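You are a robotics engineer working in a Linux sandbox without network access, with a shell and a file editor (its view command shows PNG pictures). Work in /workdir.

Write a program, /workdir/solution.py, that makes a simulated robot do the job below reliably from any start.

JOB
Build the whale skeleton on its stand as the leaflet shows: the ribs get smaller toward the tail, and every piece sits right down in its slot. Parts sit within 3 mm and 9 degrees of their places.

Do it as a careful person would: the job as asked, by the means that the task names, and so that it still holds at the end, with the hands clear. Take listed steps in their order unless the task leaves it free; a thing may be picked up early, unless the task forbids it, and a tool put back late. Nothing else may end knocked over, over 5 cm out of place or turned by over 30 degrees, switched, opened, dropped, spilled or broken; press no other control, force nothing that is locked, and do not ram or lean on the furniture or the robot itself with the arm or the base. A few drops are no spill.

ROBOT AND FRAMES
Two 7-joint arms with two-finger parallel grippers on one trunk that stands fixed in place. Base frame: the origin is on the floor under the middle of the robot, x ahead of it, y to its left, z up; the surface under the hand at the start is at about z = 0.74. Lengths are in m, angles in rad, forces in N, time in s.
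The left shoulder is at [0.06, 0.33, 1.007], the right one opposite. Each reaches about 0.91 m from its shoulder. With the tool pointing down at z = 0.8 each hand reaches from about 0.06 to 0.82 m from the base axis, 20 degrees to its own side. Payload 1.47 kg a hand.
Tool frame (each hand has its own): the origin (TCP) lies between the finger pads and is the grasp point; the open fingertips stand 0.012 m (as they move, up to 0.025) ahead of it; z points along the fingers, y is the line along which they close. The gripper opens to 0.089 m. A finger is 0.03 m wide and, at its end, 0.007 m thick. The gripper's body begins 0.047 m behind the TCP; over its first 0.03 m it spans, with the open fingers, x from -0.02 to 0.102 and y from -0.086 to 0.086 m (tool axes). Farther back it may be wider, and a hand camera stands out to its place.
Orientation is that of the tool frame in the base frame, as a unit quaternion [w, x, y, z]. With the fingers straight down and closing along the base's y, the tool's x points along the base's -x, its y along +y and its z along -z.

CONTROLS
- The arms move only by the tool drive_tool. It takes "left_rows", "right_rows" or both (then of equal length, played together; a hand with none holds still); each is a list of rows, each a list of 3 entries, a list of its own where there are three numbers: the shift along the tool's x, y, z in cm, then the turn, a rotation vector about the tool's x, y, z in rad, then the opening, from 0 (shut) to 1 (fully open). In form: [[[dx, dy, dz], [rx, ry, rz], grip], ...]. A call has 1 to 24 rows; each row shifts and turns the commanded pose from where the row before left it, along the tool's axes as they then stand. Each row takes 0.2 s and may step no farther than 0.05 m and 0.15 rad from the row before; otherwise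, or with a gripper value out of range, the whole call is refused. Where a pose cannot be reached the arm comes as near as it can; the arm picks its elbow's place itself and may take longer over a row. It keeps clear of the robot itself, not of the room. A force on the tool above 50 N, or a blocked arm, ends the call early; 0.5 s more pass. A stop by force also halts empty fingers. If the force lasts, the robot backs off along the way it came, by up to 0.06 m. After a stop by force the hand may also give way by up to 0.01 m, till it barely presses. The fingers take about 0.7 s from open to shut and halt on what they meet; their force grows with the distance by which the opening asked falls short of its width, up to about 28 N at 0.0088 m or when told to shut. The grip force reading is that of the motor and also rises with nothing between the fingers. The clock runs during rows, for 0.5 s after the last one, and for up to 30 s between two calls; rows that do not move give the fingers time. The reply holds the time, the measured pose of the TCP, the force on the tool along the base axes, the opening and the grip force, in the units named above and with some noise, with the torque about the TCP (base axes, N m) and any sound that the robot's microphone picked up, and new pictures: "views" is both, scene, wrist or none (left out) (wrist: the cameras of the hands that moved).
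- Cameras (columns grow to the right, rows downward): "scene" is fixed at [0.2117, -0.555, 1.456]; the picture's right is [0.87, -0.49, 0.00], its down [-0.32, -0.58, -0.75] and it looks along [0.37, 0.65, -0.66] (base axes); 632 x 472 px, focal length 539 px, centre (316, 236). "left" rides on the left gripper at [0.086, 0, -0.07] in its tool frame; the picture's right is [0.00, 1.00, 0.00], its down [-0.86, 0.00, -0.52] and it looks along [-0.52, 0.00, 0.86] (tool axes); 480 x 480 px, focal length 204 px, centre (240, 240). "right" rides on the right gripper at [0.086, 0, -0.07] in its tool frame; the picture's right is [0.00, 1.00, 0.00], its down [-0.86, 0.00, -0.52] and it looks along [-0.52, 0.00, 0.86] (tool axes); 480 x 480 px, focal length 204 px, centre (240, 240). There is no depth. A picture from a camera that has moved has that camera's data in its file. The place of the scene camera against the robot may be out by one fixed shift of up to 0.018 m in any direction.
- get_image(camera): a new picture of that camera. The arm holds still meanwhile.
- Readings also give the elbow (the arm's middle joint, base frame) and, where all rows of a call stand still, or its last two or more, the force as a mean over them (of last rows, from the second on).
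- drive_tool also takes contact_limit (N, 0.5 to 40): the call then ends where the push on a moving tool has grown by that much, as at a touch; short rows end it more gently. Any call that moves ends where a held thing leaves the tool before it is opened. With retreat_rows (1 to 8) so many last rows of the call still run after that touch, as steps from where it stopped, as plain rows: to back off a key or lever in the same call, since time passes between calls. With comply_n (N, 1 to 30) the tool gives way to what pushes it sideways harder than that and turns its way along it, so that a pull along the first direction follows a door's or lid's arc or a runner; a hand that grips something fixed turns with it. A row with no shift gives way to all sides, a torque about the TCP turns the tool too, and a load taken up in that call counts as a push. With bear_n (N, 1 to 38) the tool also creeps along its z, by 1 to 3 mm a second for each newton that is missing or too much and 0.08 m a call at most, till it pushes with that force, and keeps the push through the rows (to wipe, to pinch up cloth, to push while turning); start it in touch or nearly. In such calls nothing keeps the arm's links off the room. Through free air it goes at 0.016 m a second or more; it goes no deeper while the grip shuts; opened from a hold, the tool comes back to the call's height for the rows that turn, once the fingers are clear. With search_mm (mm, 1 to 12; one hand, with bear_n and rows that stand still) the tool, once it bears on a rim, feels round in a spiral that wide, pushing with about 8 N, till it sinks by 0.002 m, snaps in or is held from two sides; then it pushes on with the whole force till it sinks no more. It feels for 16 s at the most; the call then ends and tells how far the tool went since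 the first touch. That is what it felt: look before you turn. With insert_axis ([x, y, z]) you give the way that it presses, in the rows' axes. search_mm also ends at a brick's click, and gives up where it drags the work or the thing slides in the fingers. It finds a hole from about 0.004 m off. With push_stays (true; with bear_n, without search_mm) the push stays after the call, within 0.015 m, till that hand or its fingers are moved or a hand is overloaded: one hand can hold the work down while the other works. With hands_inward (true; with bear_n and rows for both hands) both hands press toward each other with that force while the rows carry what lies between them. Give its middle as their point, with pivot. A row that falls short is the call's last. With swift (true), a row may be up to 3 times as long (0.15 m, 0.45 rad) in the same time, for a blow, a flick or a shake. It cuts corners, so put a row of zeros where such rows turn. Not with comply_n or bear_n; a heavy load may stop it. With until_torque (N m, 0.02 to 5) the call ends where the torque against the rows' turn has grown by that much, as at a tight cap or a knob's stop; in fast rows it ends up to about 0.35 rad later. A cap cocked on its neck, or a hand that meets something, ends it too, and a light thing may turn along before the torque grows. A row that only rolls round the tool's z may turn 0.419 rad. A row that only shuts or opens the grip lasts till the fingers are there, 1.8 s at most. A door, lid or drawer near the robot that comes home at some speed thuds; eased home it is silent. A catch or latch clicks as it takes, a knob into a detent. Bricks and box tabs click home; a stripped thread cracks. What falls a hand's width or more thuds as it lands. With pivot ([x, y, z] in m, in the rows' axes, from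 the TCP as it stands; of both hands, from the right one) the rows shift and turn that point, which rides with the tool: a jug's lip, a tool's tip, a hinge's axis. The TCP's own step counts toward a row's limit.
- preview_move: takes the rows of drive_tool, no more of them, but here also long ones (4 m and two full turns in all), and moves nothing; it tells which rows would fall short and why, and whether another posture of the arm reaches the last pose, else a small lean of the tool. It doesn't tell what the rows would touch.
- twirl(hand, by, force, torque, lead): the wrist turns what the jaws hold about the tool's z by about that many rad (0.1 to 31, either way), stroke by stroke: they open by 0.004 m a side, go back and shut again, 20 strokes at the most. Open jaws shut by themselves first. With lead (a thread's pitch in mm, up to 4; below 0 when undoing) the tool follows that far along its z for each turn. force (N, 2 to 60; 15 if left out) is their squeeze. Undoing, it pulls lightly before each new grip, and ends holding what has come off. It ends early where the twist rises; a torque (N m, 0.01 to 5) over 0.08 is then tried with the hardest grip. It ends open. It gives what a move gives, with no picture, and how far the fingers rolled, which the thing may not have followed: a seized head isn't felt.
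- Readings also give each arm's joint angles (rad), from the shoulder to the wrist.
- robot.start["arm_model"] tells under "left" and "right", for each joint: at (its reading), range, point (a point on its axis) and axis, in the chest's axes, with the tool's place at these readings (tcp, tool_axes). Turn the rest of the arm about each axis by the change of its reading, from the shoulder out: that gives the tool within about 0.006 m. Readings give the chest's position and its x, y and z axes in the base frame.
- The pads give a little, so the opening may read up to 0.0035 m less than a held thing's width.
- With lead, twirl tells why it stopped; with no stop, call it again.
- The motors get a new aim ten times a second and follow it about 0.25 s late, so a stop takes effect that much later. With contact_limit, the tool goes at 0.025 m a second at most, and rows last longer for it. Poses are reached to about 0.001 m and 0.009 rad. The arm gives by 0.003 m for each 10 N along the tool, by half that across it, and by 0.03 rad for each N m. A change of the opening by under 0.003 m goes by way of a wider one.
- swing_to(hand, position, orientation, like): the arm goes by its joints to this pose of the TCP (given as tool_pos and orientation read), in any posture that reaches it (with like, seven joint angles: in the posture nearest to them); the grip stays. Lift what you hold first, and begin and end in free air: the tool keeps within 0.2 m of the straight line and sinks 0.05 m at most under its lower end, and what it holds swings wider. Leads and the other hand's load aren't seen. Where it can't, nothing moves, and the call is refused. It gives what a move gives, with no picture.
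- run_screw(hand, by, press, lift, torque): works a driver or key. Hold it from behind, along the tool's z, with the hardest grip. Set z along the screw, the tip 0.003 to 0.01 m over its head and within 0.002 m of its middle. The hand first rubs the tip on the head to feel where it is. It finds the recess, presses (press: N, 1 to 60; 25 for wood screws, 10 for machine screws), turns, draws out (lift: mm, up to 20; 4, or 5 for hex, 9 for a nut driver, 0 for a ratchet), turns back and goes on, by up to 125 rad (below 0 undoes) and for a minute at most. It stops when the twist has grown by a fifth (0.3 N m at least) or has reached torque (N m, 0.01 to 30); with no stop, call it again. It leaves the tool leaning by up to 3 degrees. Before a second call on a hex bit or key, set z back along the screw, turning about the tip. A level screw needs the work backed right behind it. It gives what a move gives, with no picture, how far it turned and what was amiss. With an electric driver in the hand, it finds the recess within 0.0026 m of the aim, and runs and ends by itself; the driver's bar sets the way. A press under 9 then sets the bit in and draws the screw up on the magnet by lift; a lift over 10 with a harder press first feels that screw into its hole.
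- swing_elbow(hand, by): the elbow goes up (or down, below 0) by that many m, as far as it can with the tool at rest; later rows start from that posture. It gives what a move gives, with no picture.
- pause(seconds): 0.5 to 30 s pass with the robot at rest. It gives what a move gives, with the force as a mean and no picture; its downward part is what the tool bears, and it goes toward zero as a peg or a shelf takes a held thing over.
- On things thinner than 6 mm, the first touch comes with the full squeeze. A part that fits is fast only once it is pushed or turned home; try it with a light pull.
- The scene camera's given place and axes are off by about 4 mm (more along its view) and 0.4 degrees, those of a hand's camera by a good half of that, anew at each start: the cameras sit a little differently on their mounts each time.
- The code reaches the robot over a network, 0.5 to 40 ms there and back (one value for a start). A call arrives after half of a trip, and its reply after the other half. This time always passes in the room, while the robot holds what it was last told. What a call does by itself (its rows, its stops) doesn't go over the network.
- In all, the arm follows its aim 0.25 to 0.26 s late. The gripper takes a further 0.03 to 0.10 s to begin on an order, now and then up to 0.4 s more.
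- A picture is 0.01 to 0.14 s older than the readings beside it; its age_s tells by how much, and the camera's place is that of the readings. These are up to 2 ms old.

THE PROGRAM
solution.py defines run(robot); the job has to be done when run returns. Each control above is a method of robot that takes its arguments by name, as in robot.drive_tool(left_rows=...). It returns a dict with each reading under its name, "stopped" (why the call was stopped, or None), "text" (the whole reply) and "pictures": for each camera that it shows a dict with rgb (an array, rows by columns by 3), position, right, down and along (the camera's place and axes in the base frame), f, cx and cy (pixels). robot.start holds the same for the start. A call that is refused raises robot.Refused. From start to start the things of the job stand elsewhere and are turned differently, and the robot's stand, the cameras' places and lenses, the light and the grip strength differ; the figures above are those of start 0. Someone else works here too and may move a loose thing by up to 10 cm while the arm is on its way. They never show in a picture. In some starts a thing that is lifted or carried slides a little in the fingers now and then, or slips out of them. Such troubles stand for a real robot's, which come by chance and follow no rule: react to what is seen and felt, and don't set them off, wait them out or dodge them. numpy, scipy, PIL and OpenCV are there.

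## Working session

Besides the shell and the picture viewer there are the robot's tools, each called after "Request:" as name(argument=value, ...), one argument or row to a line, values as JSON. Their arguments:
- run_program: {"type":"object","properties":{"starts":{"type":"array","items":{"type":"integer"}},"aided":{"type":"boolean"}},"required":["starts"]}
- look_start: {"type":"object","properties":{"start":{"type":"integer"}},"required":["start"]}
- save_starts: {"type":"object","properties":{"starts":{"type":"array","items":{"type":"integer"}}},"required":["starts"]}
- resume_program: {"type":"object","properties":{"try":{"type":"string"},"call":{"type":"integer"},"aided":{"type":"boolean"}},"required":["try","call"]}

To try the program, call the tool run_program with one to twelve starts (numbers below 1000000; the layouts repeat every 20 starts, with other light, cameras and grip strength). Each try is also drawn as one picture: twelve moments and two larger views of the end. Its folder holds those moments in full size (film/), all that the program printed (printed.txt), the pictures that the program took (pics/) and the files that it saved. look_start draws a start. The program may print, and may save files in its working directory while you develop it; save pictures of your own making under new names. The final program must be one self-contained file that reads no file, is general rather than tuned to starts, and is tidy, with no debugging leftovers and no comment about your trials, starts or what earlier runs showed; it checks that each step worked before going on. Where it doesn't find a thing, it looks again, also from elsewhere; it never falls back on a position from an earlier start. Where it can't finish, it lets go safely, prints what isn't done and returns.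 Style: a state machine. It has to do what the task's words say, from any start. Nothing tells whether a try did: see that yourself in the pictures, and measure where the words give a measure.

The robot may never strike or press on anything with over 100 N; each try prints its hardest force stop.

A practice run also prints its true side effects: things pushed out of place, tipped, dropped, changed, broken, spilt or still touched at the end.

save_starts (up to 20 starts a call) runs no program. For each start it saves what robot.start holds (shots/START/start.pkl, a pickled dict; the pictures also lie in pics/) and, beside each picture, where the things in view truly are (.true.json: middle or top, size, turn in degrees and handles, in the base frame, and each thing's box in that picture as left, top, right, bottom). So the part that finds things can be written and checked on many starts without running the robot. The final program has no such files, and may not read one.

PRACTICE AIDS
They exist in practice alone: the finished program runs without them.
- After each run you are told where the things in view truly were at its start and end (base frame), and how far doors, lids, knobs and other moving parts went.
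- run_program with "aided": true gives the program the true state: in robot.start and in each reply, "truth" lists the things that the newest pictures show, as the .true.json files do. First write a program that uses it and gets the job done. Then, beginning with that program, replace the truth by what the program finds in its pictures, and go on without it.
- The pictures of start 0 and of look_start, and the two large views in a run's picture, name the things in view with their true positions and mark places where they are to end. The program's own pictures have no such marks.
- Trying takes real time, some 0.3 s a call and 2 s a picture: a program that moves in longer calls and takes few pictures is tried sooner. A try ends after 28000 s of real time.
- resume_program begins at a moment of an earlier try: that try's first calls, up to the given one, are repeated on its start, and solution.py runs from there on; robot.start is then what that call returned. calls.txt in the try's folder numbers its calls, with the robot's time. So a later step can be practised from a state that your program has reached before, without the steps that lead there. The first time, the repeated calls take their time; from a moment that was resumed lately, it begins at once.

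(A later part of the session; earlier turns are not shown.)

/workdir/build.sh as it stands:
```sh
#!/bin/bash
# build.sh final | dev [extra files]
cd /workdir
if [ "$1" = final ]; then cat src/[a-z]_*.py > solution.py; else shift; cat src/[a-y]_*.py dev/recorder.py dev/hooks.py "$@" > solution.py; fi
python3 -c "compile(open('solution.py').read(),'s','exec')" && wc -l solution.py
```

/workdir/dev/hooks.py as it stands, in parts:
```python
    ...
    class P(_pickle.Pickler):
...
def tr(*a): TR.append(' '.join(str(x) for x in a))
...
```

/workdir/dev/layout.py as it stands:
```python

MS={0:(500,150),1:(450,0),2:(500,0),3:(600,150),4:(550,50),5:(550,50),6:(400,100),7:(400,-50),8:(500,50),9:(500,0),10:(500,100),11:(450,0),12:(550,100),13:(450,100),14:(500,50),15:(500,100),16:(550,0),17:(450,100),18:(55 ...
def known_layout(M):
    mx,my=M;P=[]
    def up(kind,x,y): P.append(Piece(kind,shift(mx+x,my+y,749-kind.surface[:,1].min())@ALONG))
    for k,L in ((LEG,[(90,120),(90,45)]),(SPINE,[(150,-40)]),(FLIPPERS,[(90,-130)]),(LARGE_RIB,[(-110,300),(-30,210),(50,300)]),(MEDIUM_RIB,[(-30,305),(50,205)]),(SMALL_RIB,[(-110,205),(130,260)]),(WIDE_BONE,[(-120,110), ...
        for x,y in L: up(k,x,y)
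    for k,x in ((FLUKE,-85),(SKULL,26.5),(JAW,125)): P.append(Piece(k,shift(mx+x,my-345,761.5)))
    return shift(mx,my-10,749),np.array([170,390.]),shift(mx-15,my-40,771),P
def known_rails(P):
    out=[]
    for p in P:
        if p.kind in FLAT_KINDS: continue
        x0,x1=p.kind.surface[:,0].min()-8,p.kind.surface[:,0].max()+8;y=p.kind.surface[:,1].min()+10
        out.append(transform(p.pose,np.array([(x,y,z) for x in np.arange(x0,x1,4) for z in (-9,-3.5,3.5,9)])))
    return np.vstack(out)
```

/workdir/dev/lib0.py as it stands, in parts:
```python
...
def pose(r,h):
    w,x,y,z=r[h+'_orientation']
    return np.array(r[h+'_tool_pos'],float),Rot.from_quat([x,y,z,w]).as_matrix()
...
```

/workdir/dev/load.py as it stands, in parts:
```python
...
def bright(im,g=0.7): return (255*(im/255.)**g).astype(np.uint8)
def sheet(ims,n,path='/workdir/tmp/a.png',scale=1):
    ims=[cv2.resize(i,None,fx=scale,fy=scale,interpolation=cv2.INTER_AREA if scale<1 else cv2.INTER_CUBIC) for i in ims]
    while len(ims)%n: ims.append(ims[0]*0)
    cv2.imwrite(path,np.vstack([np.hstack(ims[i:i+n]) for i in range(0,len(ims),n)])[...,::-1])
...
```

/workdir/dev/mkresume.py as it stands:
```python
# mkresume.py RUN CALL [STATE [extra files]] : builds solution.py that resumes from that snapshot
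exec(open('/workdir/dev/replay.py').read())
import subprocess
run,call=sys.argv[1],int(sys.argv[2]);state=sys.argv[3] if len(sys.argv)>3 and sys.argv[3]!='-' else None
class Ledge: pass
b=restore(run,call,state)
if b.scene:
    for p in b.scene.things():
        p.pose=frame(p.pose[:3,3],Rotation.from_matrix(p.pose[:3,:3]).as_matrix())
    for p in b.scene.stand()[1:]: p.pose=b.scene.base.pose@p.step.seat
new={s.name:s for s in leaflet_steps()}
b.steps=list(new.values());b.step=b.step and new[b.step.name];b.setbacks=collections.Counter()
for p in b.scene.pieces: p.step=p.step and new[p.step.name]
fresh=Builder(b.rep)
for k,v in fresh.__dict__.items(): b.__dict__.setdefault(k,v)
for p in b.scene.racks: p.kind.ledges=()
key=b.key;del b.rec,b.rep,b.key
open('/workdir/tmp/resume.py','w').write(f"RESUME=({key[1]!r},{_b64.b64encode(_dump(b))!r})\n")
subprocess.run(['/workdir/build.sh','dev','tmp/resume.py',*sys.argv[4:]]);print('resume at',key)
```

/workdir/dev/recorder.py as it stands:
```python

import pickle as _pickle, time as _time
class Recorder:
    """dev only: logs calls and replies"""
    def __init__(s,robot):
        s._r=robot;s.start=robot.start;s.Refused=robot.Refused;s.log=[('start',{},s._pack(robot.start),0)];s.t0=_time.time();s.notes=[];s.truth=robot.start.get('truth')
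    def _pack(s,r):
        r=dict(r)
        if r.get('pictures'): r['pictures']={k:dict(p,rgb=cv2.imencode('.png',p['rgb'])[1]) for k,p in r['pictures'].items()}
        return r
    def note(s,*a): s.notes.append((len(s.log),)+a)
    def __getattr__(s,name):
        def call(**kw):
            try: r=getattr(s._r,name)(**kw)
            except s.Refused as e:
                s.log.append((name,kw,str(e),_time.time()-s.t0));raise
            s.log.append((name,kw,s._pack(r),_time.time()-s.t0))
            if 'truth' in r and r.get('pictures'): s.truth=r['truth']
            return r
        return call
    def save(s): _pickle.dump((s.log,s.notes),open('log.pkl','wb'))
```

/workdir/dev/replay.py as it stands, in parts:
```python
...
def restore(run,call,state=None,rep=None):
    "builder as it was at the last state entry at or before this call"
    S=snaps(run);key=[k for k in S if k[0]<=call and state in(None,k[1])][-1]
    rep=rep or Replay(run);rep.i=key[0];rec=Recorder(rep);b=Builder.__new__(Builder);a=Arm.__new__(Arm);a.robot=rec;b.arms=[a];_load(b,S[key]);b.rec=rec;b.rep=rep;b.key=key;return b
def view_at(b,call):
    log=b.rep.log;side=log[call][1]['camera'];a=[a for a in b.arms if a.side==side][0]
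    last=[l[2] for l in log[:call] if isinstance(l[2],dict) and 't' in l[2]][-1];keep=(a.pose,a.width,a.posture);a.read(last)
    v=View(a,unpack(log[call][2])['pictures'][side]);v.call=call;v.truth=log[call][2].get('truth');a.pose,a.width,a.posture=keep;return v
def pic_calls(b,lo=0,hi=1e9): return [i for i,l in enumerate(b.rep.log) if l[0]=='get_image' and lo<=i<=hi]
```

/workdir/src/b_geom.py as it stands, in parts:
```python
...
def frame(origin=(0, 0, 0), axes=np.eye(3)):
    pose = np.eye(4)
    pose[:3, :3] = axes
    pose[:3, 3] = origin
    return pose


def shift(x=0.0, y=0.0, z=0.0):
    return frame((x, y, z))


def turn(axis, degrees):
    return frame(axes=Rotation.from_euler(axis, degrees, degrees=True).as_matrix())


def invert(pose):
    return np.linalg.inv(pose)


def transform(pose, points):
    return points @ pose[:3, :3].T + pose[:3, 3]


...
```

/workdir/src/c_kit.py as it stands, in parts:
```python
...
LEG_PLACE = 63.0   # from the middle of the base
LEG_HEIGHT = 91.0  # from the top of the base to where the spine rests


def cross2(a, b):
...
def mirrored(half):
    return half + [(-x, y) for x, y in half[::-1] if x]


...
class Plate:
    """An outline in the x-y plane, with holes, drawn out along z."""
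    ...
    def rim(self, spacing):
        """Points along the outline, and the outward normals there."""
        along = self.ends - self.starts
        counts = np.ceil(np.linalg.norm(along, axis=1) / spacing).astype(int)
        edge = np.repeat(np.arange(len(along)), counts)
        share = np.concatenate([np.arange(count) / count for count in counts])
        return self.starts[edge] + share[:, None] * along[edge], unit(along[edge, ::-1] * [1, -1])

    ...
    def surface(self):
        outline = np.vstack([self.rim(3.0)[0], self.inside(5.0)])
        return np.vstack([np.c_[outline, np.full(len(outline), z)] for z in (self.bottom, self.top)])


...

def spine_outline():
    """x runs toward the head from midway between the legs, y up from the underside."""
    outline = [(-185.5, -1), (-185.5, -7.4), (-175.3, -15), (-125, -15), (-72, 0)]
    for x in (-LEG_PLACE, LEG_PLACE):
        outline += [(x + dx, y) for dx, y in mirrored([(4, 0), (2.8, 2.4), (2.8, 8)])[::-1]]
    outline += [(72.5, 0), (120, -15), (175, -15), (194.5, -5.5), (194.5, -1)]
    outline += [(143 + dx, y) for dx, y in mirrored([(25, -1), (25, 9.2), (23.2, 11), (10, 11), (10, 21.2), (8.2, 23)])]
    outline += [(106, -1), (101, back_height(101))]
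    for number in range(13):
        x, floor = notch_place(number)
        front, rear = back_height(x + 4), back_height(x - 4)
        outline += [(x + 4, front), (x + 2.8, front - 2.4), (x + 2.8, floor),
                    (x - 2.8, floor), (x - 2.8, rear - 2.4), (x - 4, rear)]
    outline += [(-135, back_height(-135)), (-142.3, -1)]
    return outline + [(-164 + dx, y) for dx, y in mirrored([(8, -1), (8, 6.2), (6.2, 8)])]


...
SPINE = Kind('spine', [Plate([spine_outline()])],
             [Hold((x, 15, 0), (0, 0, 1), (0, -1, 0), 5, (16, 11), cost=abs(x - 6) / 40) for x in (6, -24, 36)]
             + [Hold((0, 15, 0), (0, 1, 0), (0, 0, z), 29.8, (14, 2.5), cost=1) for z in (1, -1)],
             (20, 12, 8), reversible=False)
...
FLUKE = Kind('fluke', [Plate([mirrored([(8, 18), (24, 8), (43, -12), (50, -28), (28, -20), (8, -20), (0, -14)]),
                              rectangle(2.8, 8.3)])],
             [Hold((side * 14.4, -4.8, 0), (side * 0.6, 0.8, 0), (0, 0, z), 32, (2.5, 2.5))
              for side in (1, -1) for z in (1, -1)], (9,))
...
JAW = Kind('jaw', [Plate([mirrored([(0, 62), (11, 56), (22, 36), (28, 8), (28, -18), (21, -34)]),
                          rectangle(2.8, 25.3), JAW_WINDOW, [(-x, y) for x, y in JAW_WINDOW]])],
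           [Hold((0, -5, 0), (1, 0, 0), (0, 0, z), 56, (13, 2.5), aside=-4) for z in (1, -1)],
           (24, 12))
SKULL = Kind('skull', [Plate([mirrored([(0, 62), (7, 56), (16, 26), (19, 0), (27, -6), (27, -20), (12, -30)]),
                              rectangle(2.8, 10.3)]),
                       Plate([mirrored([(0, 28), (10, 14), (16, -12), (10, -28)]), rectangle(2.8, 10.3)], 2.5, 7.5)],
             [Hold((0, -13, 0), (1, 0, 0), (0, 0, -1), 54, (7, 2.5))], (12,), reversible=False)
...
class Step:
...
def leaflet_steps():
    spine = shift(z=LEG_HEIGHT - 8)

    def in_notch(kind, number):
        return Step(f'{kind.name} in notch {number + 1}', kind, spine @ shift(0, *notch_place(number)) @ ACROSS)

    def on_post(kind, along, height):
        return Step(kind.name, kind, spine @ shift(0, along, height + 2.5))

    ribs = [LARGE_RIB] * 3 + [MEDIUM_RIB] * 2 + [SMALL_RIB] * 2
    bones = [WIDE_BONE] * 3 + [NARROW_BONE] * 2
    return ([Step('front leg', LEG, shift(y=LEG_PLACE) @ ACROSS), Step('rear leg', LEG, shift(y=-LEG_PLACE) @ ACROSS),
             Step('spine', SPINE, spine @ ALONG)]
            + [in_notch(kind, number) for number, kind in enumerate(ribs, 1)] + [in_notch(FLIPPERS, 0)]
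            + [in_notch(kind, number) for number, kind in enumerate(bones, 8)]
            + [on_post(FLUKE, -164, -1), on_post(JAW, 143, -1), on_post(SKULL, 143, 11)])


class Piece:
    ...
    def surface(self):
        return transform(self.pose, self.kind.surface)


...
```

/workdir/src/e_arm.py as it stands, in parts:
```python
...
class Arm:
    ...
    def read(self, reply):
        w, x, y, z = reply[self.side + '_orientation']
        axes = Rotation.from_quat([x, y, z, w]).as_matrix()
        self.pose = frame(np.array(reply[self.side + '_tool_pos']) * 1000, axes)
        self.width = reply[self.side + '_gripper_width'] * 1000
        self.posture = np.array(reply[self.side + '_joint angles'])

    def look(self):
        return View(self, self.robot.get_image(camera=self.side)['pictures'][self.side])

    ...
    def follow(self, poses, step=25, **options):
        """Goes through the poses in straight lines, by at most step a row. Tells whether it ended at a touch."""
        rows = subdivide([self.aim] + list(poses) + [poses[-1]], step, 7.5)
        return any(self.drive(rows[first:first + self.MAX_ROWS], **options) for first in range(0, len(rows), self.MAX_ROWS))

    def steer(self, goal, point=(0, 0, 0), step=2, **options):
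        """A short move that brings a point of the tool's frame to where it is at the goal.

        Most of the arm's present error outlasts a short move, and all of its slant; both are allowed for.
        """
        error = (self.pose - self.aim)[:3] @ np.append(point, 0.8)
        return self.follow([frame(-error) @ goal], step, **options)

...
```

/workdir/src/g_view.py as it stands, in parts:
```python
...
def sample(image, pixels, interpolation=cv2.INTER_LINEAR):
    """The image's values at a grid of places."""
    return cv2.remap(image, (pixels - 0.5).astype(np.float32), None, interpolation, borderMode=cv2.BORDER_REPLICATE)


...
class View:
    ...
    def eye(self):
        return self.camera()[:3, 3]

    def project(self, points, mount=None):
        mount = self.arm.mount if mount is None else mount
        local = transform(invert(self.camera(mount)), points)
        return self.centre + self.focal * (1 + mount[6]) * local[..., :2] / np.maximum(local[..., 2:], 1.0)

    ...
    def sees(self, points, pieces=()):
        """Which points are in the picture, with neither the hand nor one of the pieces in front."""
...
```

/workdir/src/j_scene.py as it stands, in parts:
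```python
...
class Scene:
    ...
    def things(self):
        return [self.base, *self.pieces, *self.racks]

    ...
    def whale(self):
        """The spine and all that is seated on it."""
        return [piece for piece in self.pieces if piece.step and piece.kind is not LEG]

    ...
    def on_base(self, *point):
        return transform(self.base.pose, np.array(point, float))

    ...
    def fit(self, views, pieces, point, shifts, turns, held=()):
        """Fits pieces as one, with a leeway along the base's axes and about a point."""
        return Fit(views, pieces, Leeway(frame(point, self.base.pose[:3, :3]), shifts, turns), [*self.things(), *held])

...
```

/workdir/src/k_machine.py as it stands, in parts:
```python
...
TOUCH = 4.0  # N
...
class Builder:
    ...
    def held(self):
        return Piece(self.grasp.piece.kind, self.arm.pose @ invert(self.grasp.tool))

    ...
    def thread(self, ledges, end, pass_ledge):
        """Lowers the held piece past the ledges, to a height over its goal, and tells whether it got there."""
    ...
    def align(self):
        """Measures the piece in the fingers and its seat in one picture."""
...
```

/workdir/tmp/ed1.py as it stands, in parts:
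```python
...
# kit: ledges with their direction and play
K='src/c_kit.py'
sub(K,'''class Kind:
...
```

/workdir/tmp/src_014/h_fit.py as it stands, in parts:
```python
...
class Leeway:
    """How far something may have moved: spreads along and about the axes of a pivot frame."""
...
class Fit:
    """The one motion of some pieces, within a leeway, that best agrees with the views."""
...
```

```bash
cd /workdir && cat > tmp/exp_jaw.py <<'E'
def dev_setup(b,rec):
    def insert():
        arm,grasp=b.arm,b.grasp
        def slant(tag):
            v=arm.look();fit=b.scene.fit([v],b.scene.whale(),b.scene.on_base(0,63,91),(0.7,0.7,0.2),(3,1.5,1),[b.held()])
            d=-np.degrees(fit.deviation[3]);h=b.held().pose
            tr('  >>',tag,'dip %.2f'%d,'held',(h-G0)[:3,3],'post',(transform(fit.motion,G0[:3,3])-G0[:3,3]),'whale roll/yaw',np.degrees(fit.deviation[4:]),'jaw yaw %.2f'%np.degrees(np.arctan2(-h[:3,1]@G0[:3,0],h[:3,1]@G0[:3,1])));return d
        G0=b.scene.base.pose@b.step.seat
        while not b.thread((24,),0,b.pass_by_tapping): b.align()
        goal=grasp.goal;B=b.scene.base.pose[:3,:3];P=frame(goal[:3,3],B)
        def at(h,pitch=0,yaw=0,fwd=0,side=0): return P@shift(side,fwd,h)@turn('z',yaw)@turn('x',-pitch)@invert(P)@goal@grasp.tool
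        for pitch,fwd,yaw,side in [(6,5,0,0),(6,8,0,0),(6,5,1.5,0),(6,5,-1.5,0),(6,5,0,1.5),(6,5,0,-1.5),(6,5,1,1.5),(6,5,-1,-1.5),(6,1.5,1.5,0),(6,1.5,-1.5,0),(6,1.5,1,1.5),(6,1.5,-1,-1.5),(6,1.5,3,0),(6,1.5,-3,0),
                                   (-6,-1.5,0,0),(-6,-1.5,0,1.5),(-6,-1.5,0,-1.5),(-6,-1.5,1.5,0),(-6,-1.5,-1.5,0),(-6,1.5,0,0)]:
            lift=(23-fwd*np.sign(pitch))*np.sin(np.radians(abs(pitch)))
            arm.steer(at(12+lift+2,pitch,yaw,fwd,side),grasp.origin)
            h=12+lift-3
            arm.steer(at(h,pitch,yaw,fwd,side),grasp.origin,contact_limit=TOUCH)
            d=slant(f'pitch {pitch} fwd {fwd} yaw {yaw} side {side}')
            arm.follow([at(12+lift+2,pitch,yaw,fwd,side)],2)
        return 'end'
    b.insert=insert
E
python3 dev/mkresume.py 020 24 insert tmp/exp_jaw.py
```

```text
1992 solution.py
resume at (24, 'insert')
```

Request:
resume_program(
  try="020_start10",
  call=643,
  aided=true,
)

```text
start 10: the program ran to its end; ended at 1167 s after 100 calls; force stops 0; side effects: whale jaw is still touched; picture: runs/022_start10/film.png
truly, at the start (base frame, m): stand leg middle [0.59, 0.22, 0.807], turned -90.0 degrees; stand leg middle [0.59, 0.145, 0.807], turned -90.0 degrees; whale spine middle [0.65, 0.065, 0.771], turned -90.0 degrees; flipper piece middle [0.59, -0.03, 0.787], turned -90.0 degrees; large rib middle [0.39, 0.4, 0.797], turned -90.0 degrees; large rib middle [0.47, 0.31, 0.797], turned -90.0 degrees; large rib middle [0.55, 0.4, 0.797], turned -90.0 degrees; medium rib middle [0.47, 0.405, 0.789], turned -90.0 degrees; medium rib middle [0.55, 0.305, 0.789], turned -90.0 degrees; small rib middle [0.39, 0.305, 0.781], turned -90.0 degrees; small rib middle [0.63, 0.36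, 0.781], turned -90.0 degrees; wide tail bone middle [0.38, 0.21, 0.772], turned -90.0 degrees; wide tail bone middle [0.38, 0.06, 0.772], turned -90.0 degrees; wide tail bone middle [0.38, -0.015, 0.772], turned -90.0 degrees; narrow tail bone middle [0.38, 0.135, 0.768], turned -90.0 degrees; narrow tail bone middle [0.38, -0.085, 0.768], turned -90.0 degrees
truly, at the end (base frame, m): stand leg middle [0.485, 0.123, 0.817], turned 180.0 degrees; whale spine middle [0.485, 0.065, 0.861], turned -90.0 degrees; flipper piece middle [0.485, 0.15, 0.854], turned 0.0 degrees; large rib middle [0.485, 0.096, 0.855], turned 180.0 degrees; large rib middle [0.485, 0.114, 0.853], turned 0.0 degrees; large rib middle [0.485, 0.132, 0.851], turned -180.0 degrees; medium rib middle [0.485, 0.078, 0.863], turned 180.0 degrees; whale jaw middle [0.485, 0.219, 0.873], turned -90.0 degrees; model stand middle [0.485, 0.06, 0.76], turned -90.0 degrees; whale project board middle [0.515, 0.06, 0.75], turned -90.0 degrees; whale leaflet middle [0.852, 0.062, 0.873], turned -93.0 degrees
calls 101 real 259
```

```bash
cd /workdir && grep -E ">>|ledge" runs/022_start10/trace.txt | cut -c1-230
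```

```text
    [20] ledge 24 ok held-seat [-0.29 -0.3  26.75] -> [ 0.31  0.74 21.68] goal-seat [0.24 0.16]
  >> pitch 6 fwd 5 yaw 0 side 0 dip 0.02 held [-0.    5.56 10.23] post [ 0.19 -0.17  0.02] whale roll/yaw [ 0.3  -0.25] jaw yaw 0.07
  >> pitch 6 fwd 8 yaw 0 side 0 dip 0.02 held [0.9  8.46 9.93] post [ 0.96 -0.24  0.05] whale roll/yaw [ 0.39 -0.49] jaw yaw 0.07
  >> pitch 6 fwd 5 yaw 1.5 side 0 dip 1.48 held [ 0.12  5.03 11.52] post [ 0.37 -0.81 -1.97] whale roll/yaw [ 0.51 -0.29] jaw yaw 1.36
  >> pitch 6 fwd 5 yaw -1.5 side 0 dip 1.57 held [ 0.78  5.54 11.02] post [ 0.88 -0.83 -2.23] whale roll/yaw [-0.22 -0.33] jaw yaw -1.23
  >> pitch 6 fwd 5 yaw 0 side 1.5 dip -0.02 held [ 2.05  6.16 10.93] post [ 1.93 -0.45  0.26] whale roll/yaw [ 0.53 -0.7 ] jaw yaw -0.26
  >> pitch 6 fwd 5 yaw 0 side -1.5 dip -0.03 held [-1.65  6.46 10.73] post [-1.31 -0.39  0.27] whale roll/yaw [-0.04  0.15] jaw yaw -0.26
  >> pitch 6 fwd 5 yaw 1 side 1.5 dip 1.66 held [ 1.73  3.95 11.23] post [ 1.72 -1.71 -2.2 ] whale roll/yaw [ 1.05 -0.85] jaw yaw 1.13
  >> pitch 6 fwd 5 yaw -1 side -1.5 dip 1.67 held [-0.17  5.16 11.03] post [ 0.05 -0.46 -2.26] whale roll/yaw [-0.28  0.15] jaw yaw -0.75
  >> pitch 6 fwd 1.5 yaw 1.5 side 0 dip 1.79 held [-0.2   2.03 11.32] post [ 0.04 -1.26 -2.46] whale roll/yaw [0.43 0.01] jaw yaw 1.45
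  >> pitch 6 fwd 1.5 yaw -1.5 side 0 dip 0.80 held [ 0.76  1.86 13.23] post [ 0.59 -0.39 -1.01] whale roll/yaw [ 1.19 -0.55] jaw yaw -1.23
  >> pitch 6 fwd 1.5 yaw 1 side 1.5 dip 1.97 held [ 1.97  2.16 11.03] post [ 1.81  0.48 -2.65] whale roll/yaw [ 1.07 -0.89] jaw yaw 0.88
  >> pitch 6 fwd 1.5 yaw -1 side -1.5 dip 1.84 held [-0.67  2.14 11.22] post [-0.52 -0.18 -2.5 ] whale roll/yaw [0.22 0.18] jaw yaw -0.91
  >> pitch 6 fwd 1.5 yaw 3 side 0 dip 1.63 held [ 0.85  2.1  11.51] post [ 0.74 -0.12 -2.23] whale roll/yaw [1.29 0.99] jaw yaw 3.23
  >> pitch 6 fwd 1.5 yaw -3 side 0 dip 2.07 held [-0.27  1.01 11.71] post [ 0.05 -1.79 -2.68] whale roll/yaw [-0.77 -1.86] jaw yaw -2.94
  >> pitch -6 fwd -1.5 yaw 0 side 0 dip -0.04 held [ 1.02 -1.45 11.12] post [ 1.06 -0.08  0.29] whale roll/yaw [ 0.28 -0.28] jaw yaw -0.06
  >> pitch -6 fwd -1.5 yaw 0 side 1.5 dip -0.06 held [ 2.22 -1.15 12.22] post [ 2.22 -0.18  0.16] whale roll/yaw [ 0.07 -0.6 ] jaw yaw -0.06
  >> pitch -6 fwd -1.5 yaw 0 side -1.5 dip 1.59 held [-1.36 -0.44 12.03] post [-1.28 -0.28 -2.07] whale roll/yaw [0.85 1.16] jaw yaw -0.06
  >> pitch -6 fwd -1.5 yaw 1.5 side 0 dip 1.43 held [-0.04 -0.75 11.93] post [ 0.29 -0.18 -1.94] whale roll/yaw [-0.15  0.12] jaw yaw 1.80
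  >> pitch -6 fwd -1.5 yaw -1.5 side 0 dip 1.13 held [ 0.85 -1.46 12.32] post [ 0.91 -0.87 -1.58] whale roll/yaw [ 0.93 -0.32] jaw yaw -1.36
  >> pitch -6 fwd 1.5 yaw 0 side 0 dip -0.03 held [ 0.3   2.14 10.61] post [ 0.52 -0.02  0.1 ] whale roll/yaw [ 0.21 -0.15] jaw yaw 0.02
```

```bash
cd /workdir && sed -n 40,70p dev/load.py; cat > tmp/x6.py <<'E'
exec(open('/workdir/dev/replay.py').read())
b=restore('020',236,'examine')
sp=[p for p in b.scene.pieces if p.kind is SPINE][0]
def rectify(v,pose,x0,x1,y0,y1,z,s=10):
    X,Y=np.meshgrid(np.arange(x0,x1,1/s),np.arange(y1,y0,-1/s));P=transform(pose,np.stack([X,Y,X*0+z],-1))
    im=bright(np.clip(sample(v.rgb,v.project(P),cv2.INTER_CUBIC),0,255),0.6).copy()
    return im,lambda p:(int((p[0]-x0)*s),int((y1-p[1])*s))
out=[]
import itertools
for run,calls in (('020',[83,85]),('018',None),('015_start10',None)):
    b=restore(run,9999);sp=[p for p in b.scene.pieces if p.kind is SPINE][0]
    sp.pose=b.scene.base.pose@sp.step.seat
    best=[]
    for c in calls or pic_calls(b,60):
        v=view_at(b,c);pt=transform(sp.pose,np.array([143,10,0.]));d=v.eye-pt
        if v.sees(pt[None]).all(): best.append((-abs(d@sp.pose[:3,2])/np.linalg.norm(d)**2,c,np.linalg.norm(d)))
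    print(run,sorted(best)[:6])
E
python3 tmp/x6.py
```

```text
def overlay(v,pieces,z=2,others=(),crop=None,g=0.6):
    im=cv2.resize(bright(v.rgb,g),None,fx=z,fy=z,interpolation=cv2.INTER_CUBIC);allp=[]
    for p in pieces:
        A,B,n1,n2=p.kind.edges;eye=transform(invert(p.pose),v.camera()[:3,3])
        f1=((eye-A)*n1).sum(1)>0;f2=((eye-A)*n2).sum(1)>0
        for a,b,s1,s2,m1,m2 in zip(A,B,f1,f2,n1,n2):
            if not(s1!=s2 or (s1 and m1@m2<0.6)): continue
            X=transform(p.pose,np.linspace(a,b,int(np.linalg.norm(b-a)*1.0)+2));X=X[v.sees(X,list(pieces)+list(others))]
            uv=(v.project(X)*z).astype(int);im[uv[:,1],uv[:,0]]=(255,0,0) if s1!=s2 else (0,120,255);allp.append(uv)
    if crop:
        u=np.vstack(allp) if allp and sum(map(len,allp)) else np.array([[240*z,240*z]]);c=np.clip((u.min(0)+u.max(0))//2,crop//2,480*z-crop//2);im=im[c[1]-crop//2:c[1]+crop//2,c[0]-crop//2:c[0]+crop//2]
    return im
def prep(D):
    for side,a in D.arms.items():
        v=[D.view(k) for k in D.idx('overview') if D.P[k]['side']==side][0];t=tones(v.rgb)[:380].reshape(-1,3);a.mat_tone=np.median(t[(t[:,0]<-0.15)&(t[:,2]>3.5)],axis=0)
    base=Piece(BASE,D.base@shift(1.5,-1,1.5)@turn('z',0.7));V=[D.view(k) for k in D.idx('cal','survey')]
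    q=calibrate(V,list(D.arms.values()),base);D.fitbase=base;return q
def dev6(a,b):
    s=offset(frame(a[:3,3],a[:3,:3]),b);return np.r_[b[:3,3]-a[:3,3],np.degrees(a[:3,:3]@s[3:])]
def state_at(D,k):
    "pieces as the blind run believed them at picture k: (others incl. base and rails, current piece at its rack, note)"
    i=D.P[k]['i'];ps=[Piece(p.kind,p.pose) for p in D.pieces];cur=None;note=None;R=[rails_of(p) for p in ps if p.kind not in FLAT_KINDS]
    for n in D.notes:
        if n[0]>i+1: break
        if n[1]=='piece' and n[0]<=i:
            if cur is not None and cur in ps: cur.pose=note[5];cur.step=note[2]
            cur=min(ps,key=lambda p:np.abs(p.pose-n[3]).sum());note=n
        if n[1]=='lost' and cur in ps: ps.remove(cur)
    return [p for p in ps if p is not cur]+[D.fitbase]+R,cur,note
020 [(np.float64(-0.0031039615205372623), 83, np.float64(197.9932482480479)), (np.float64(-0.0013339988913736488), 85, np.float64(296.28352789725506))]
018 [(np.float64(-0.003395862804845749), 173, np.float64(213.81251455258845)), (np.float64(-0.0032246116943893525), 135, np.float64(199.52871767374398)), (np.float64(-0.0031844387874268142), 219, np.float64(210.01876346892743)), (np.float64(-0.0030172418900696173), 273, np.float64(235.6884893566861)), (np.float64(-0.0029943623721492016), 269, np.float64(174.3835451044068)), (np.float64(-0.0029764195072165744), 167, np.float64(165.75289519995698))]
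015_start10 [(np.float64(-0.00434917143209417), 95, np.float64(154.81830238692245)), (np.float64(-0.004159610342552521), 226, np.float64(187.3995740165397)), (np.float64(-0.0036610396993681234), 221, np.float64(198.8961954887469)), (np.float64(-0.003532678407492036), 73, np.float64(158.6071987356714)), (np.float64(-0.0034847934361670286), 90, np.float64(172.05277995524915)), (np.float64(-0.0032421182396264845), 60, np.float64(239.88137798235877))]
```

```bash
cd /workdir && cat > tmp/x6.py <<'E'
exec(open('/workdir/dev/replay.py').read())
def rectify(v,pose,kind,x0,x1,y0,y1,z,s=7):
    X,Y=np.meshgrid(np.arange(x0,x1,1/s),np.arange(y1,y0,-1/s));P=transform(pose,np.stack([X,Y,X*0+z],-1))
    im=np.clip(sample(v.rgb,v.project(P),cv2.INTER_CUBIC),0,255);im=bright(im/im.max()*255,0.7).copy()
    for pl in kind.plates:
        for p in pl.rim(1.0)[0]:
            c=(int((p[0]-x0)*s),int((y1-p[1])*s));cv2.circle(im,c,1,(255,0,0),-1)
    return im
out=[]
for run,calls in (('015_start10',[95,226]),('018',[269,167])):
    for c in calls:
        b=restore(run,c);sp=[p for p in b.scene.pieces if p.kind is SPINE][0];v=view_at(b,c)
        fit=Fit([v],[sp],Leeway(frame(sp.middle),(1,1,1),(1,1,1)),b.scene.things());print(fit.score,fit.deviation)
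        out.append(rectify(v,fit.pose,SPINE,95,200,-20,35,2.5*np.sign((v.eye-sp.middle)@sp.pose[:3,2])))
b=restore('020',16,'grip');v=view_at(b,16);p=b.grasp.piece
up=np.sign(p.pose[2,2])
class K: plates=[Plate([l[:,::-1] for l in JAW.plates[0].loops])]
sw=np.eye(4)[:,[1,0,2,3]]
out.append(rectify(v,p.pose@sw,K,-38,67,-27.5,27.5,2.5*up))
b=restore('020',21,'carry');v=view_at(b,21);out.append(rectify(v,b.held().pose@sw,K,-38,67,-27.5,27.5,2.5*up))
sheet([o[:385,:735] for o in out],2)
E
python3 tmp/x6.py
```

```text
0.8874141224780774 [-0.04  0.22  0.11 -0.01  0.   -0.  ]
0.5424950150983349 [-0.26  0.13 -0.11 -0.    0.    0.01]
0.7681711065391991 [-0.35  0.43  0.44 -0.    0.01 -0.01]
0.8173820167752913 [ 0.42  0.63  0.58  0.   -0.    0.  ]
```

View /workdir/tmp/a.png

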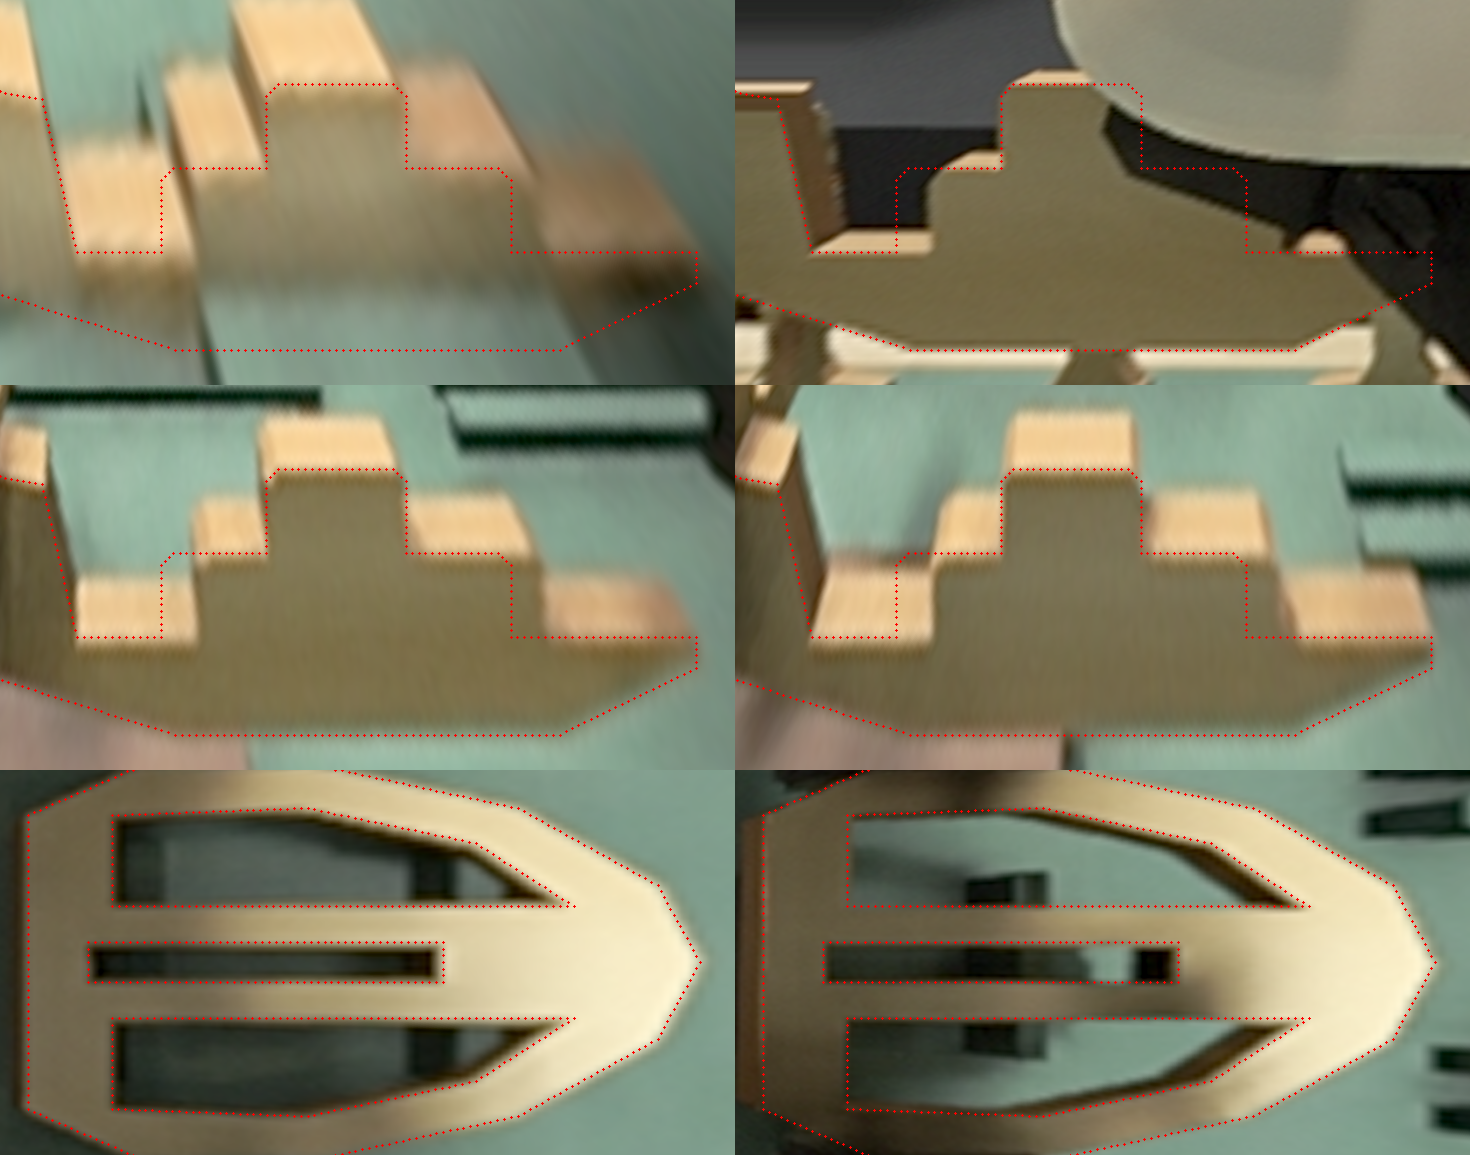

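```bash
cd /workdir && python3 - <<'E'
p='src/c_kit.py';s=open(p).read()
old="    outline += [(143 + dx, y) for dx, y in mirrored([(25, -1), (25, 9.2), (23.2, 11), (10, 11), (10, 21.2), (8.2, 23)])]\n"
new="    jaw_post = post(JAW_PLACE, 25, -1, 11)\n    outline += jaw_post[:3] + post(SKULL_PLACE, 10, 11, 23) + jaw_post[3:]\n"
assert old in s;s=s.replace(old,new)
old="    return outline + [(-164 + dx, y) for dx, y in mirrored([(8, -1), (8, 6.2), (6.2, 8)])]\n"
assert old in s;s=s.replace(old,"    return outline + post(FLUKE_PLACE, 8, -1, 8)\n")
s=s.replace('''def spine_outline():''','''def post(along, half_length, foot, top):
    return [(along + dx, y) for dx, y in mirrored([(half_length, foot), (half_length, top - 1.8), (half_length - 1.8, top)])]


def spine_outline():''')
s=s.replace("LEG_HEIGHT = 91.0  # from the top of the base to where the spine rests\n","LEG_HEIGHT = 91.0  # from the top of the base to where the spine rests\nFLUKE_PLACE, SKULL_PLACE, JAW_PLACE = -164.0, 143.0, 148.0  # their posts, along the spine\n")
s=s.replace("on_post(FLUKE, -164, -1), on_post(JAW, 143, -1), on_post(SKULL, 143, 11)","on_post(FLUKE, FLUKE_PLACE, -1), on_post(JAW, JAW_PLACE, -1), on_post(SKULL, SKULL_PLACE, 11)")
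open(p,'w').write(s)
E
cat > tmp/x6.py <<'E'
exec(open('/workdir/dev/replay.py').read())
def rectify(v,pose,kind,x0,x1,y0,y1,z,s=7):
    X,Y=np.meshgrid(np.arange(x0,x1,1/s),np.arange(y1,y0,-1/s));P=transform(pose,np.stack([X,Y,X*0+z],-1))
    im=np.clip(sample(v.rgb,v.project(P),cv2.INTER_CUBIC),0,255);im=bright(im/im.max()*255,0.7).copy()
    for pl in kind.plates:
        for p in pl.rim(1.0)[0]:
            c=(int((p[0]-x0)*s),int((y1-p[1])*s));cv2.circle(im,c,1,(255,0,0),-1)
    return im
out=[]
b=restore('015_start10',120);sp=[p for p in b.scene.pieces if p.kind is SPINE][0]
cand=pic_calls(b,95,135)
for x0 in (95,-195):
    best=[]
    for run,lo,hi in (('018',0,999),('015_start10',97,999)):
      b=restore(run,9999);sp=[p for p in b.scene.pieces if p.kind is SPINE][0]
      for c in pic_calls(b,lo,hi):
        v=view_at(b,c);pts=transform(sp.pose,np.array([[x0+20,5,0.],[x0+80,5,0]]));d=v.eye-pts.mean(0)
        if v.sees(pts).all(): best.append((-abs(d@sp.pose[:3,2])/np.linalg.norm(d)**2,run,c))
    for _,run,c in sorted(best)[:2]:
        b=restore(run,c);sp=[p for p in b.scene.pieces if p.kind is SPINE][0];v=view_at(b,c)
        fit=Fit([v],[sp],Leeway(frame(sp.middle),(1,1,1),(1,1,1)),b.scene.things());print(run,c,fit.score,fit.deviation)
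        out.append(rectify(v,fit.pose,SPINE,x0,x0+105,-20,35,2.5*np.sign((v.eye-sp.middle)@sp.pose[:3,2])))
b=restore('020',16,'grip');v=view_at(b,16);p=[p for p in b.scene.pieces if p.kind is SKULL][0]
class K: plates=[Plate([l[:,::-1] for l in q.loops]) for q in SKULL.plates]
sw=np.eye(4)[:,[1,0,2,3]]
b2=restore('015_start10',9999);best=[]
for run in ('015_start10','018','020'):
    b=restore(run,9999)
    for c in pic_calls(b):
        v=view_at(b,c)
        if v.sees(p.surface[::20]).all(): best.append((np.linalg.norm(v.eye-p.middle),run,c))
_,run,c=min(best);b=restore(run,9999);v=view_at(b,c);print(min(best),p.pose)
fit=Fit([v],[p],Leeway(frame(p.middle),(1,1,1),(1,1,1)))
for z in (2.5,7.5): out.append(rectify(v,fit.pose@sw,K,-38,67,-27.5,27.5,z))
sheet([o[:385,:735] for o in out],2)
E
python3 tmp/x6.py
```

```text
018 173 0.8353095635501048 [-0.46  0.02  0.32 -0.01  0.01  0.  ]
018 135 0.734498684249927 [ 0.08 -0.05  0.14 -0.    0.01 -0.  ]
018 325 0.5567937225222965 [ 1.71 -0.43  1.21  0.02 -0.02 -0.02]
018 279 0.8322923590901931 [-0.15  0.64  0.23 -0.    0.02  0.  ]
(np.float64(167.2455623660057), '018', 311) [[  -1.      0.      0.    526.74]
 [   0.      1.      0.   -245.16]
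 [  -0.      0.     -1.    761.61]
 [   0.      0.      0.      1.  ]]
```

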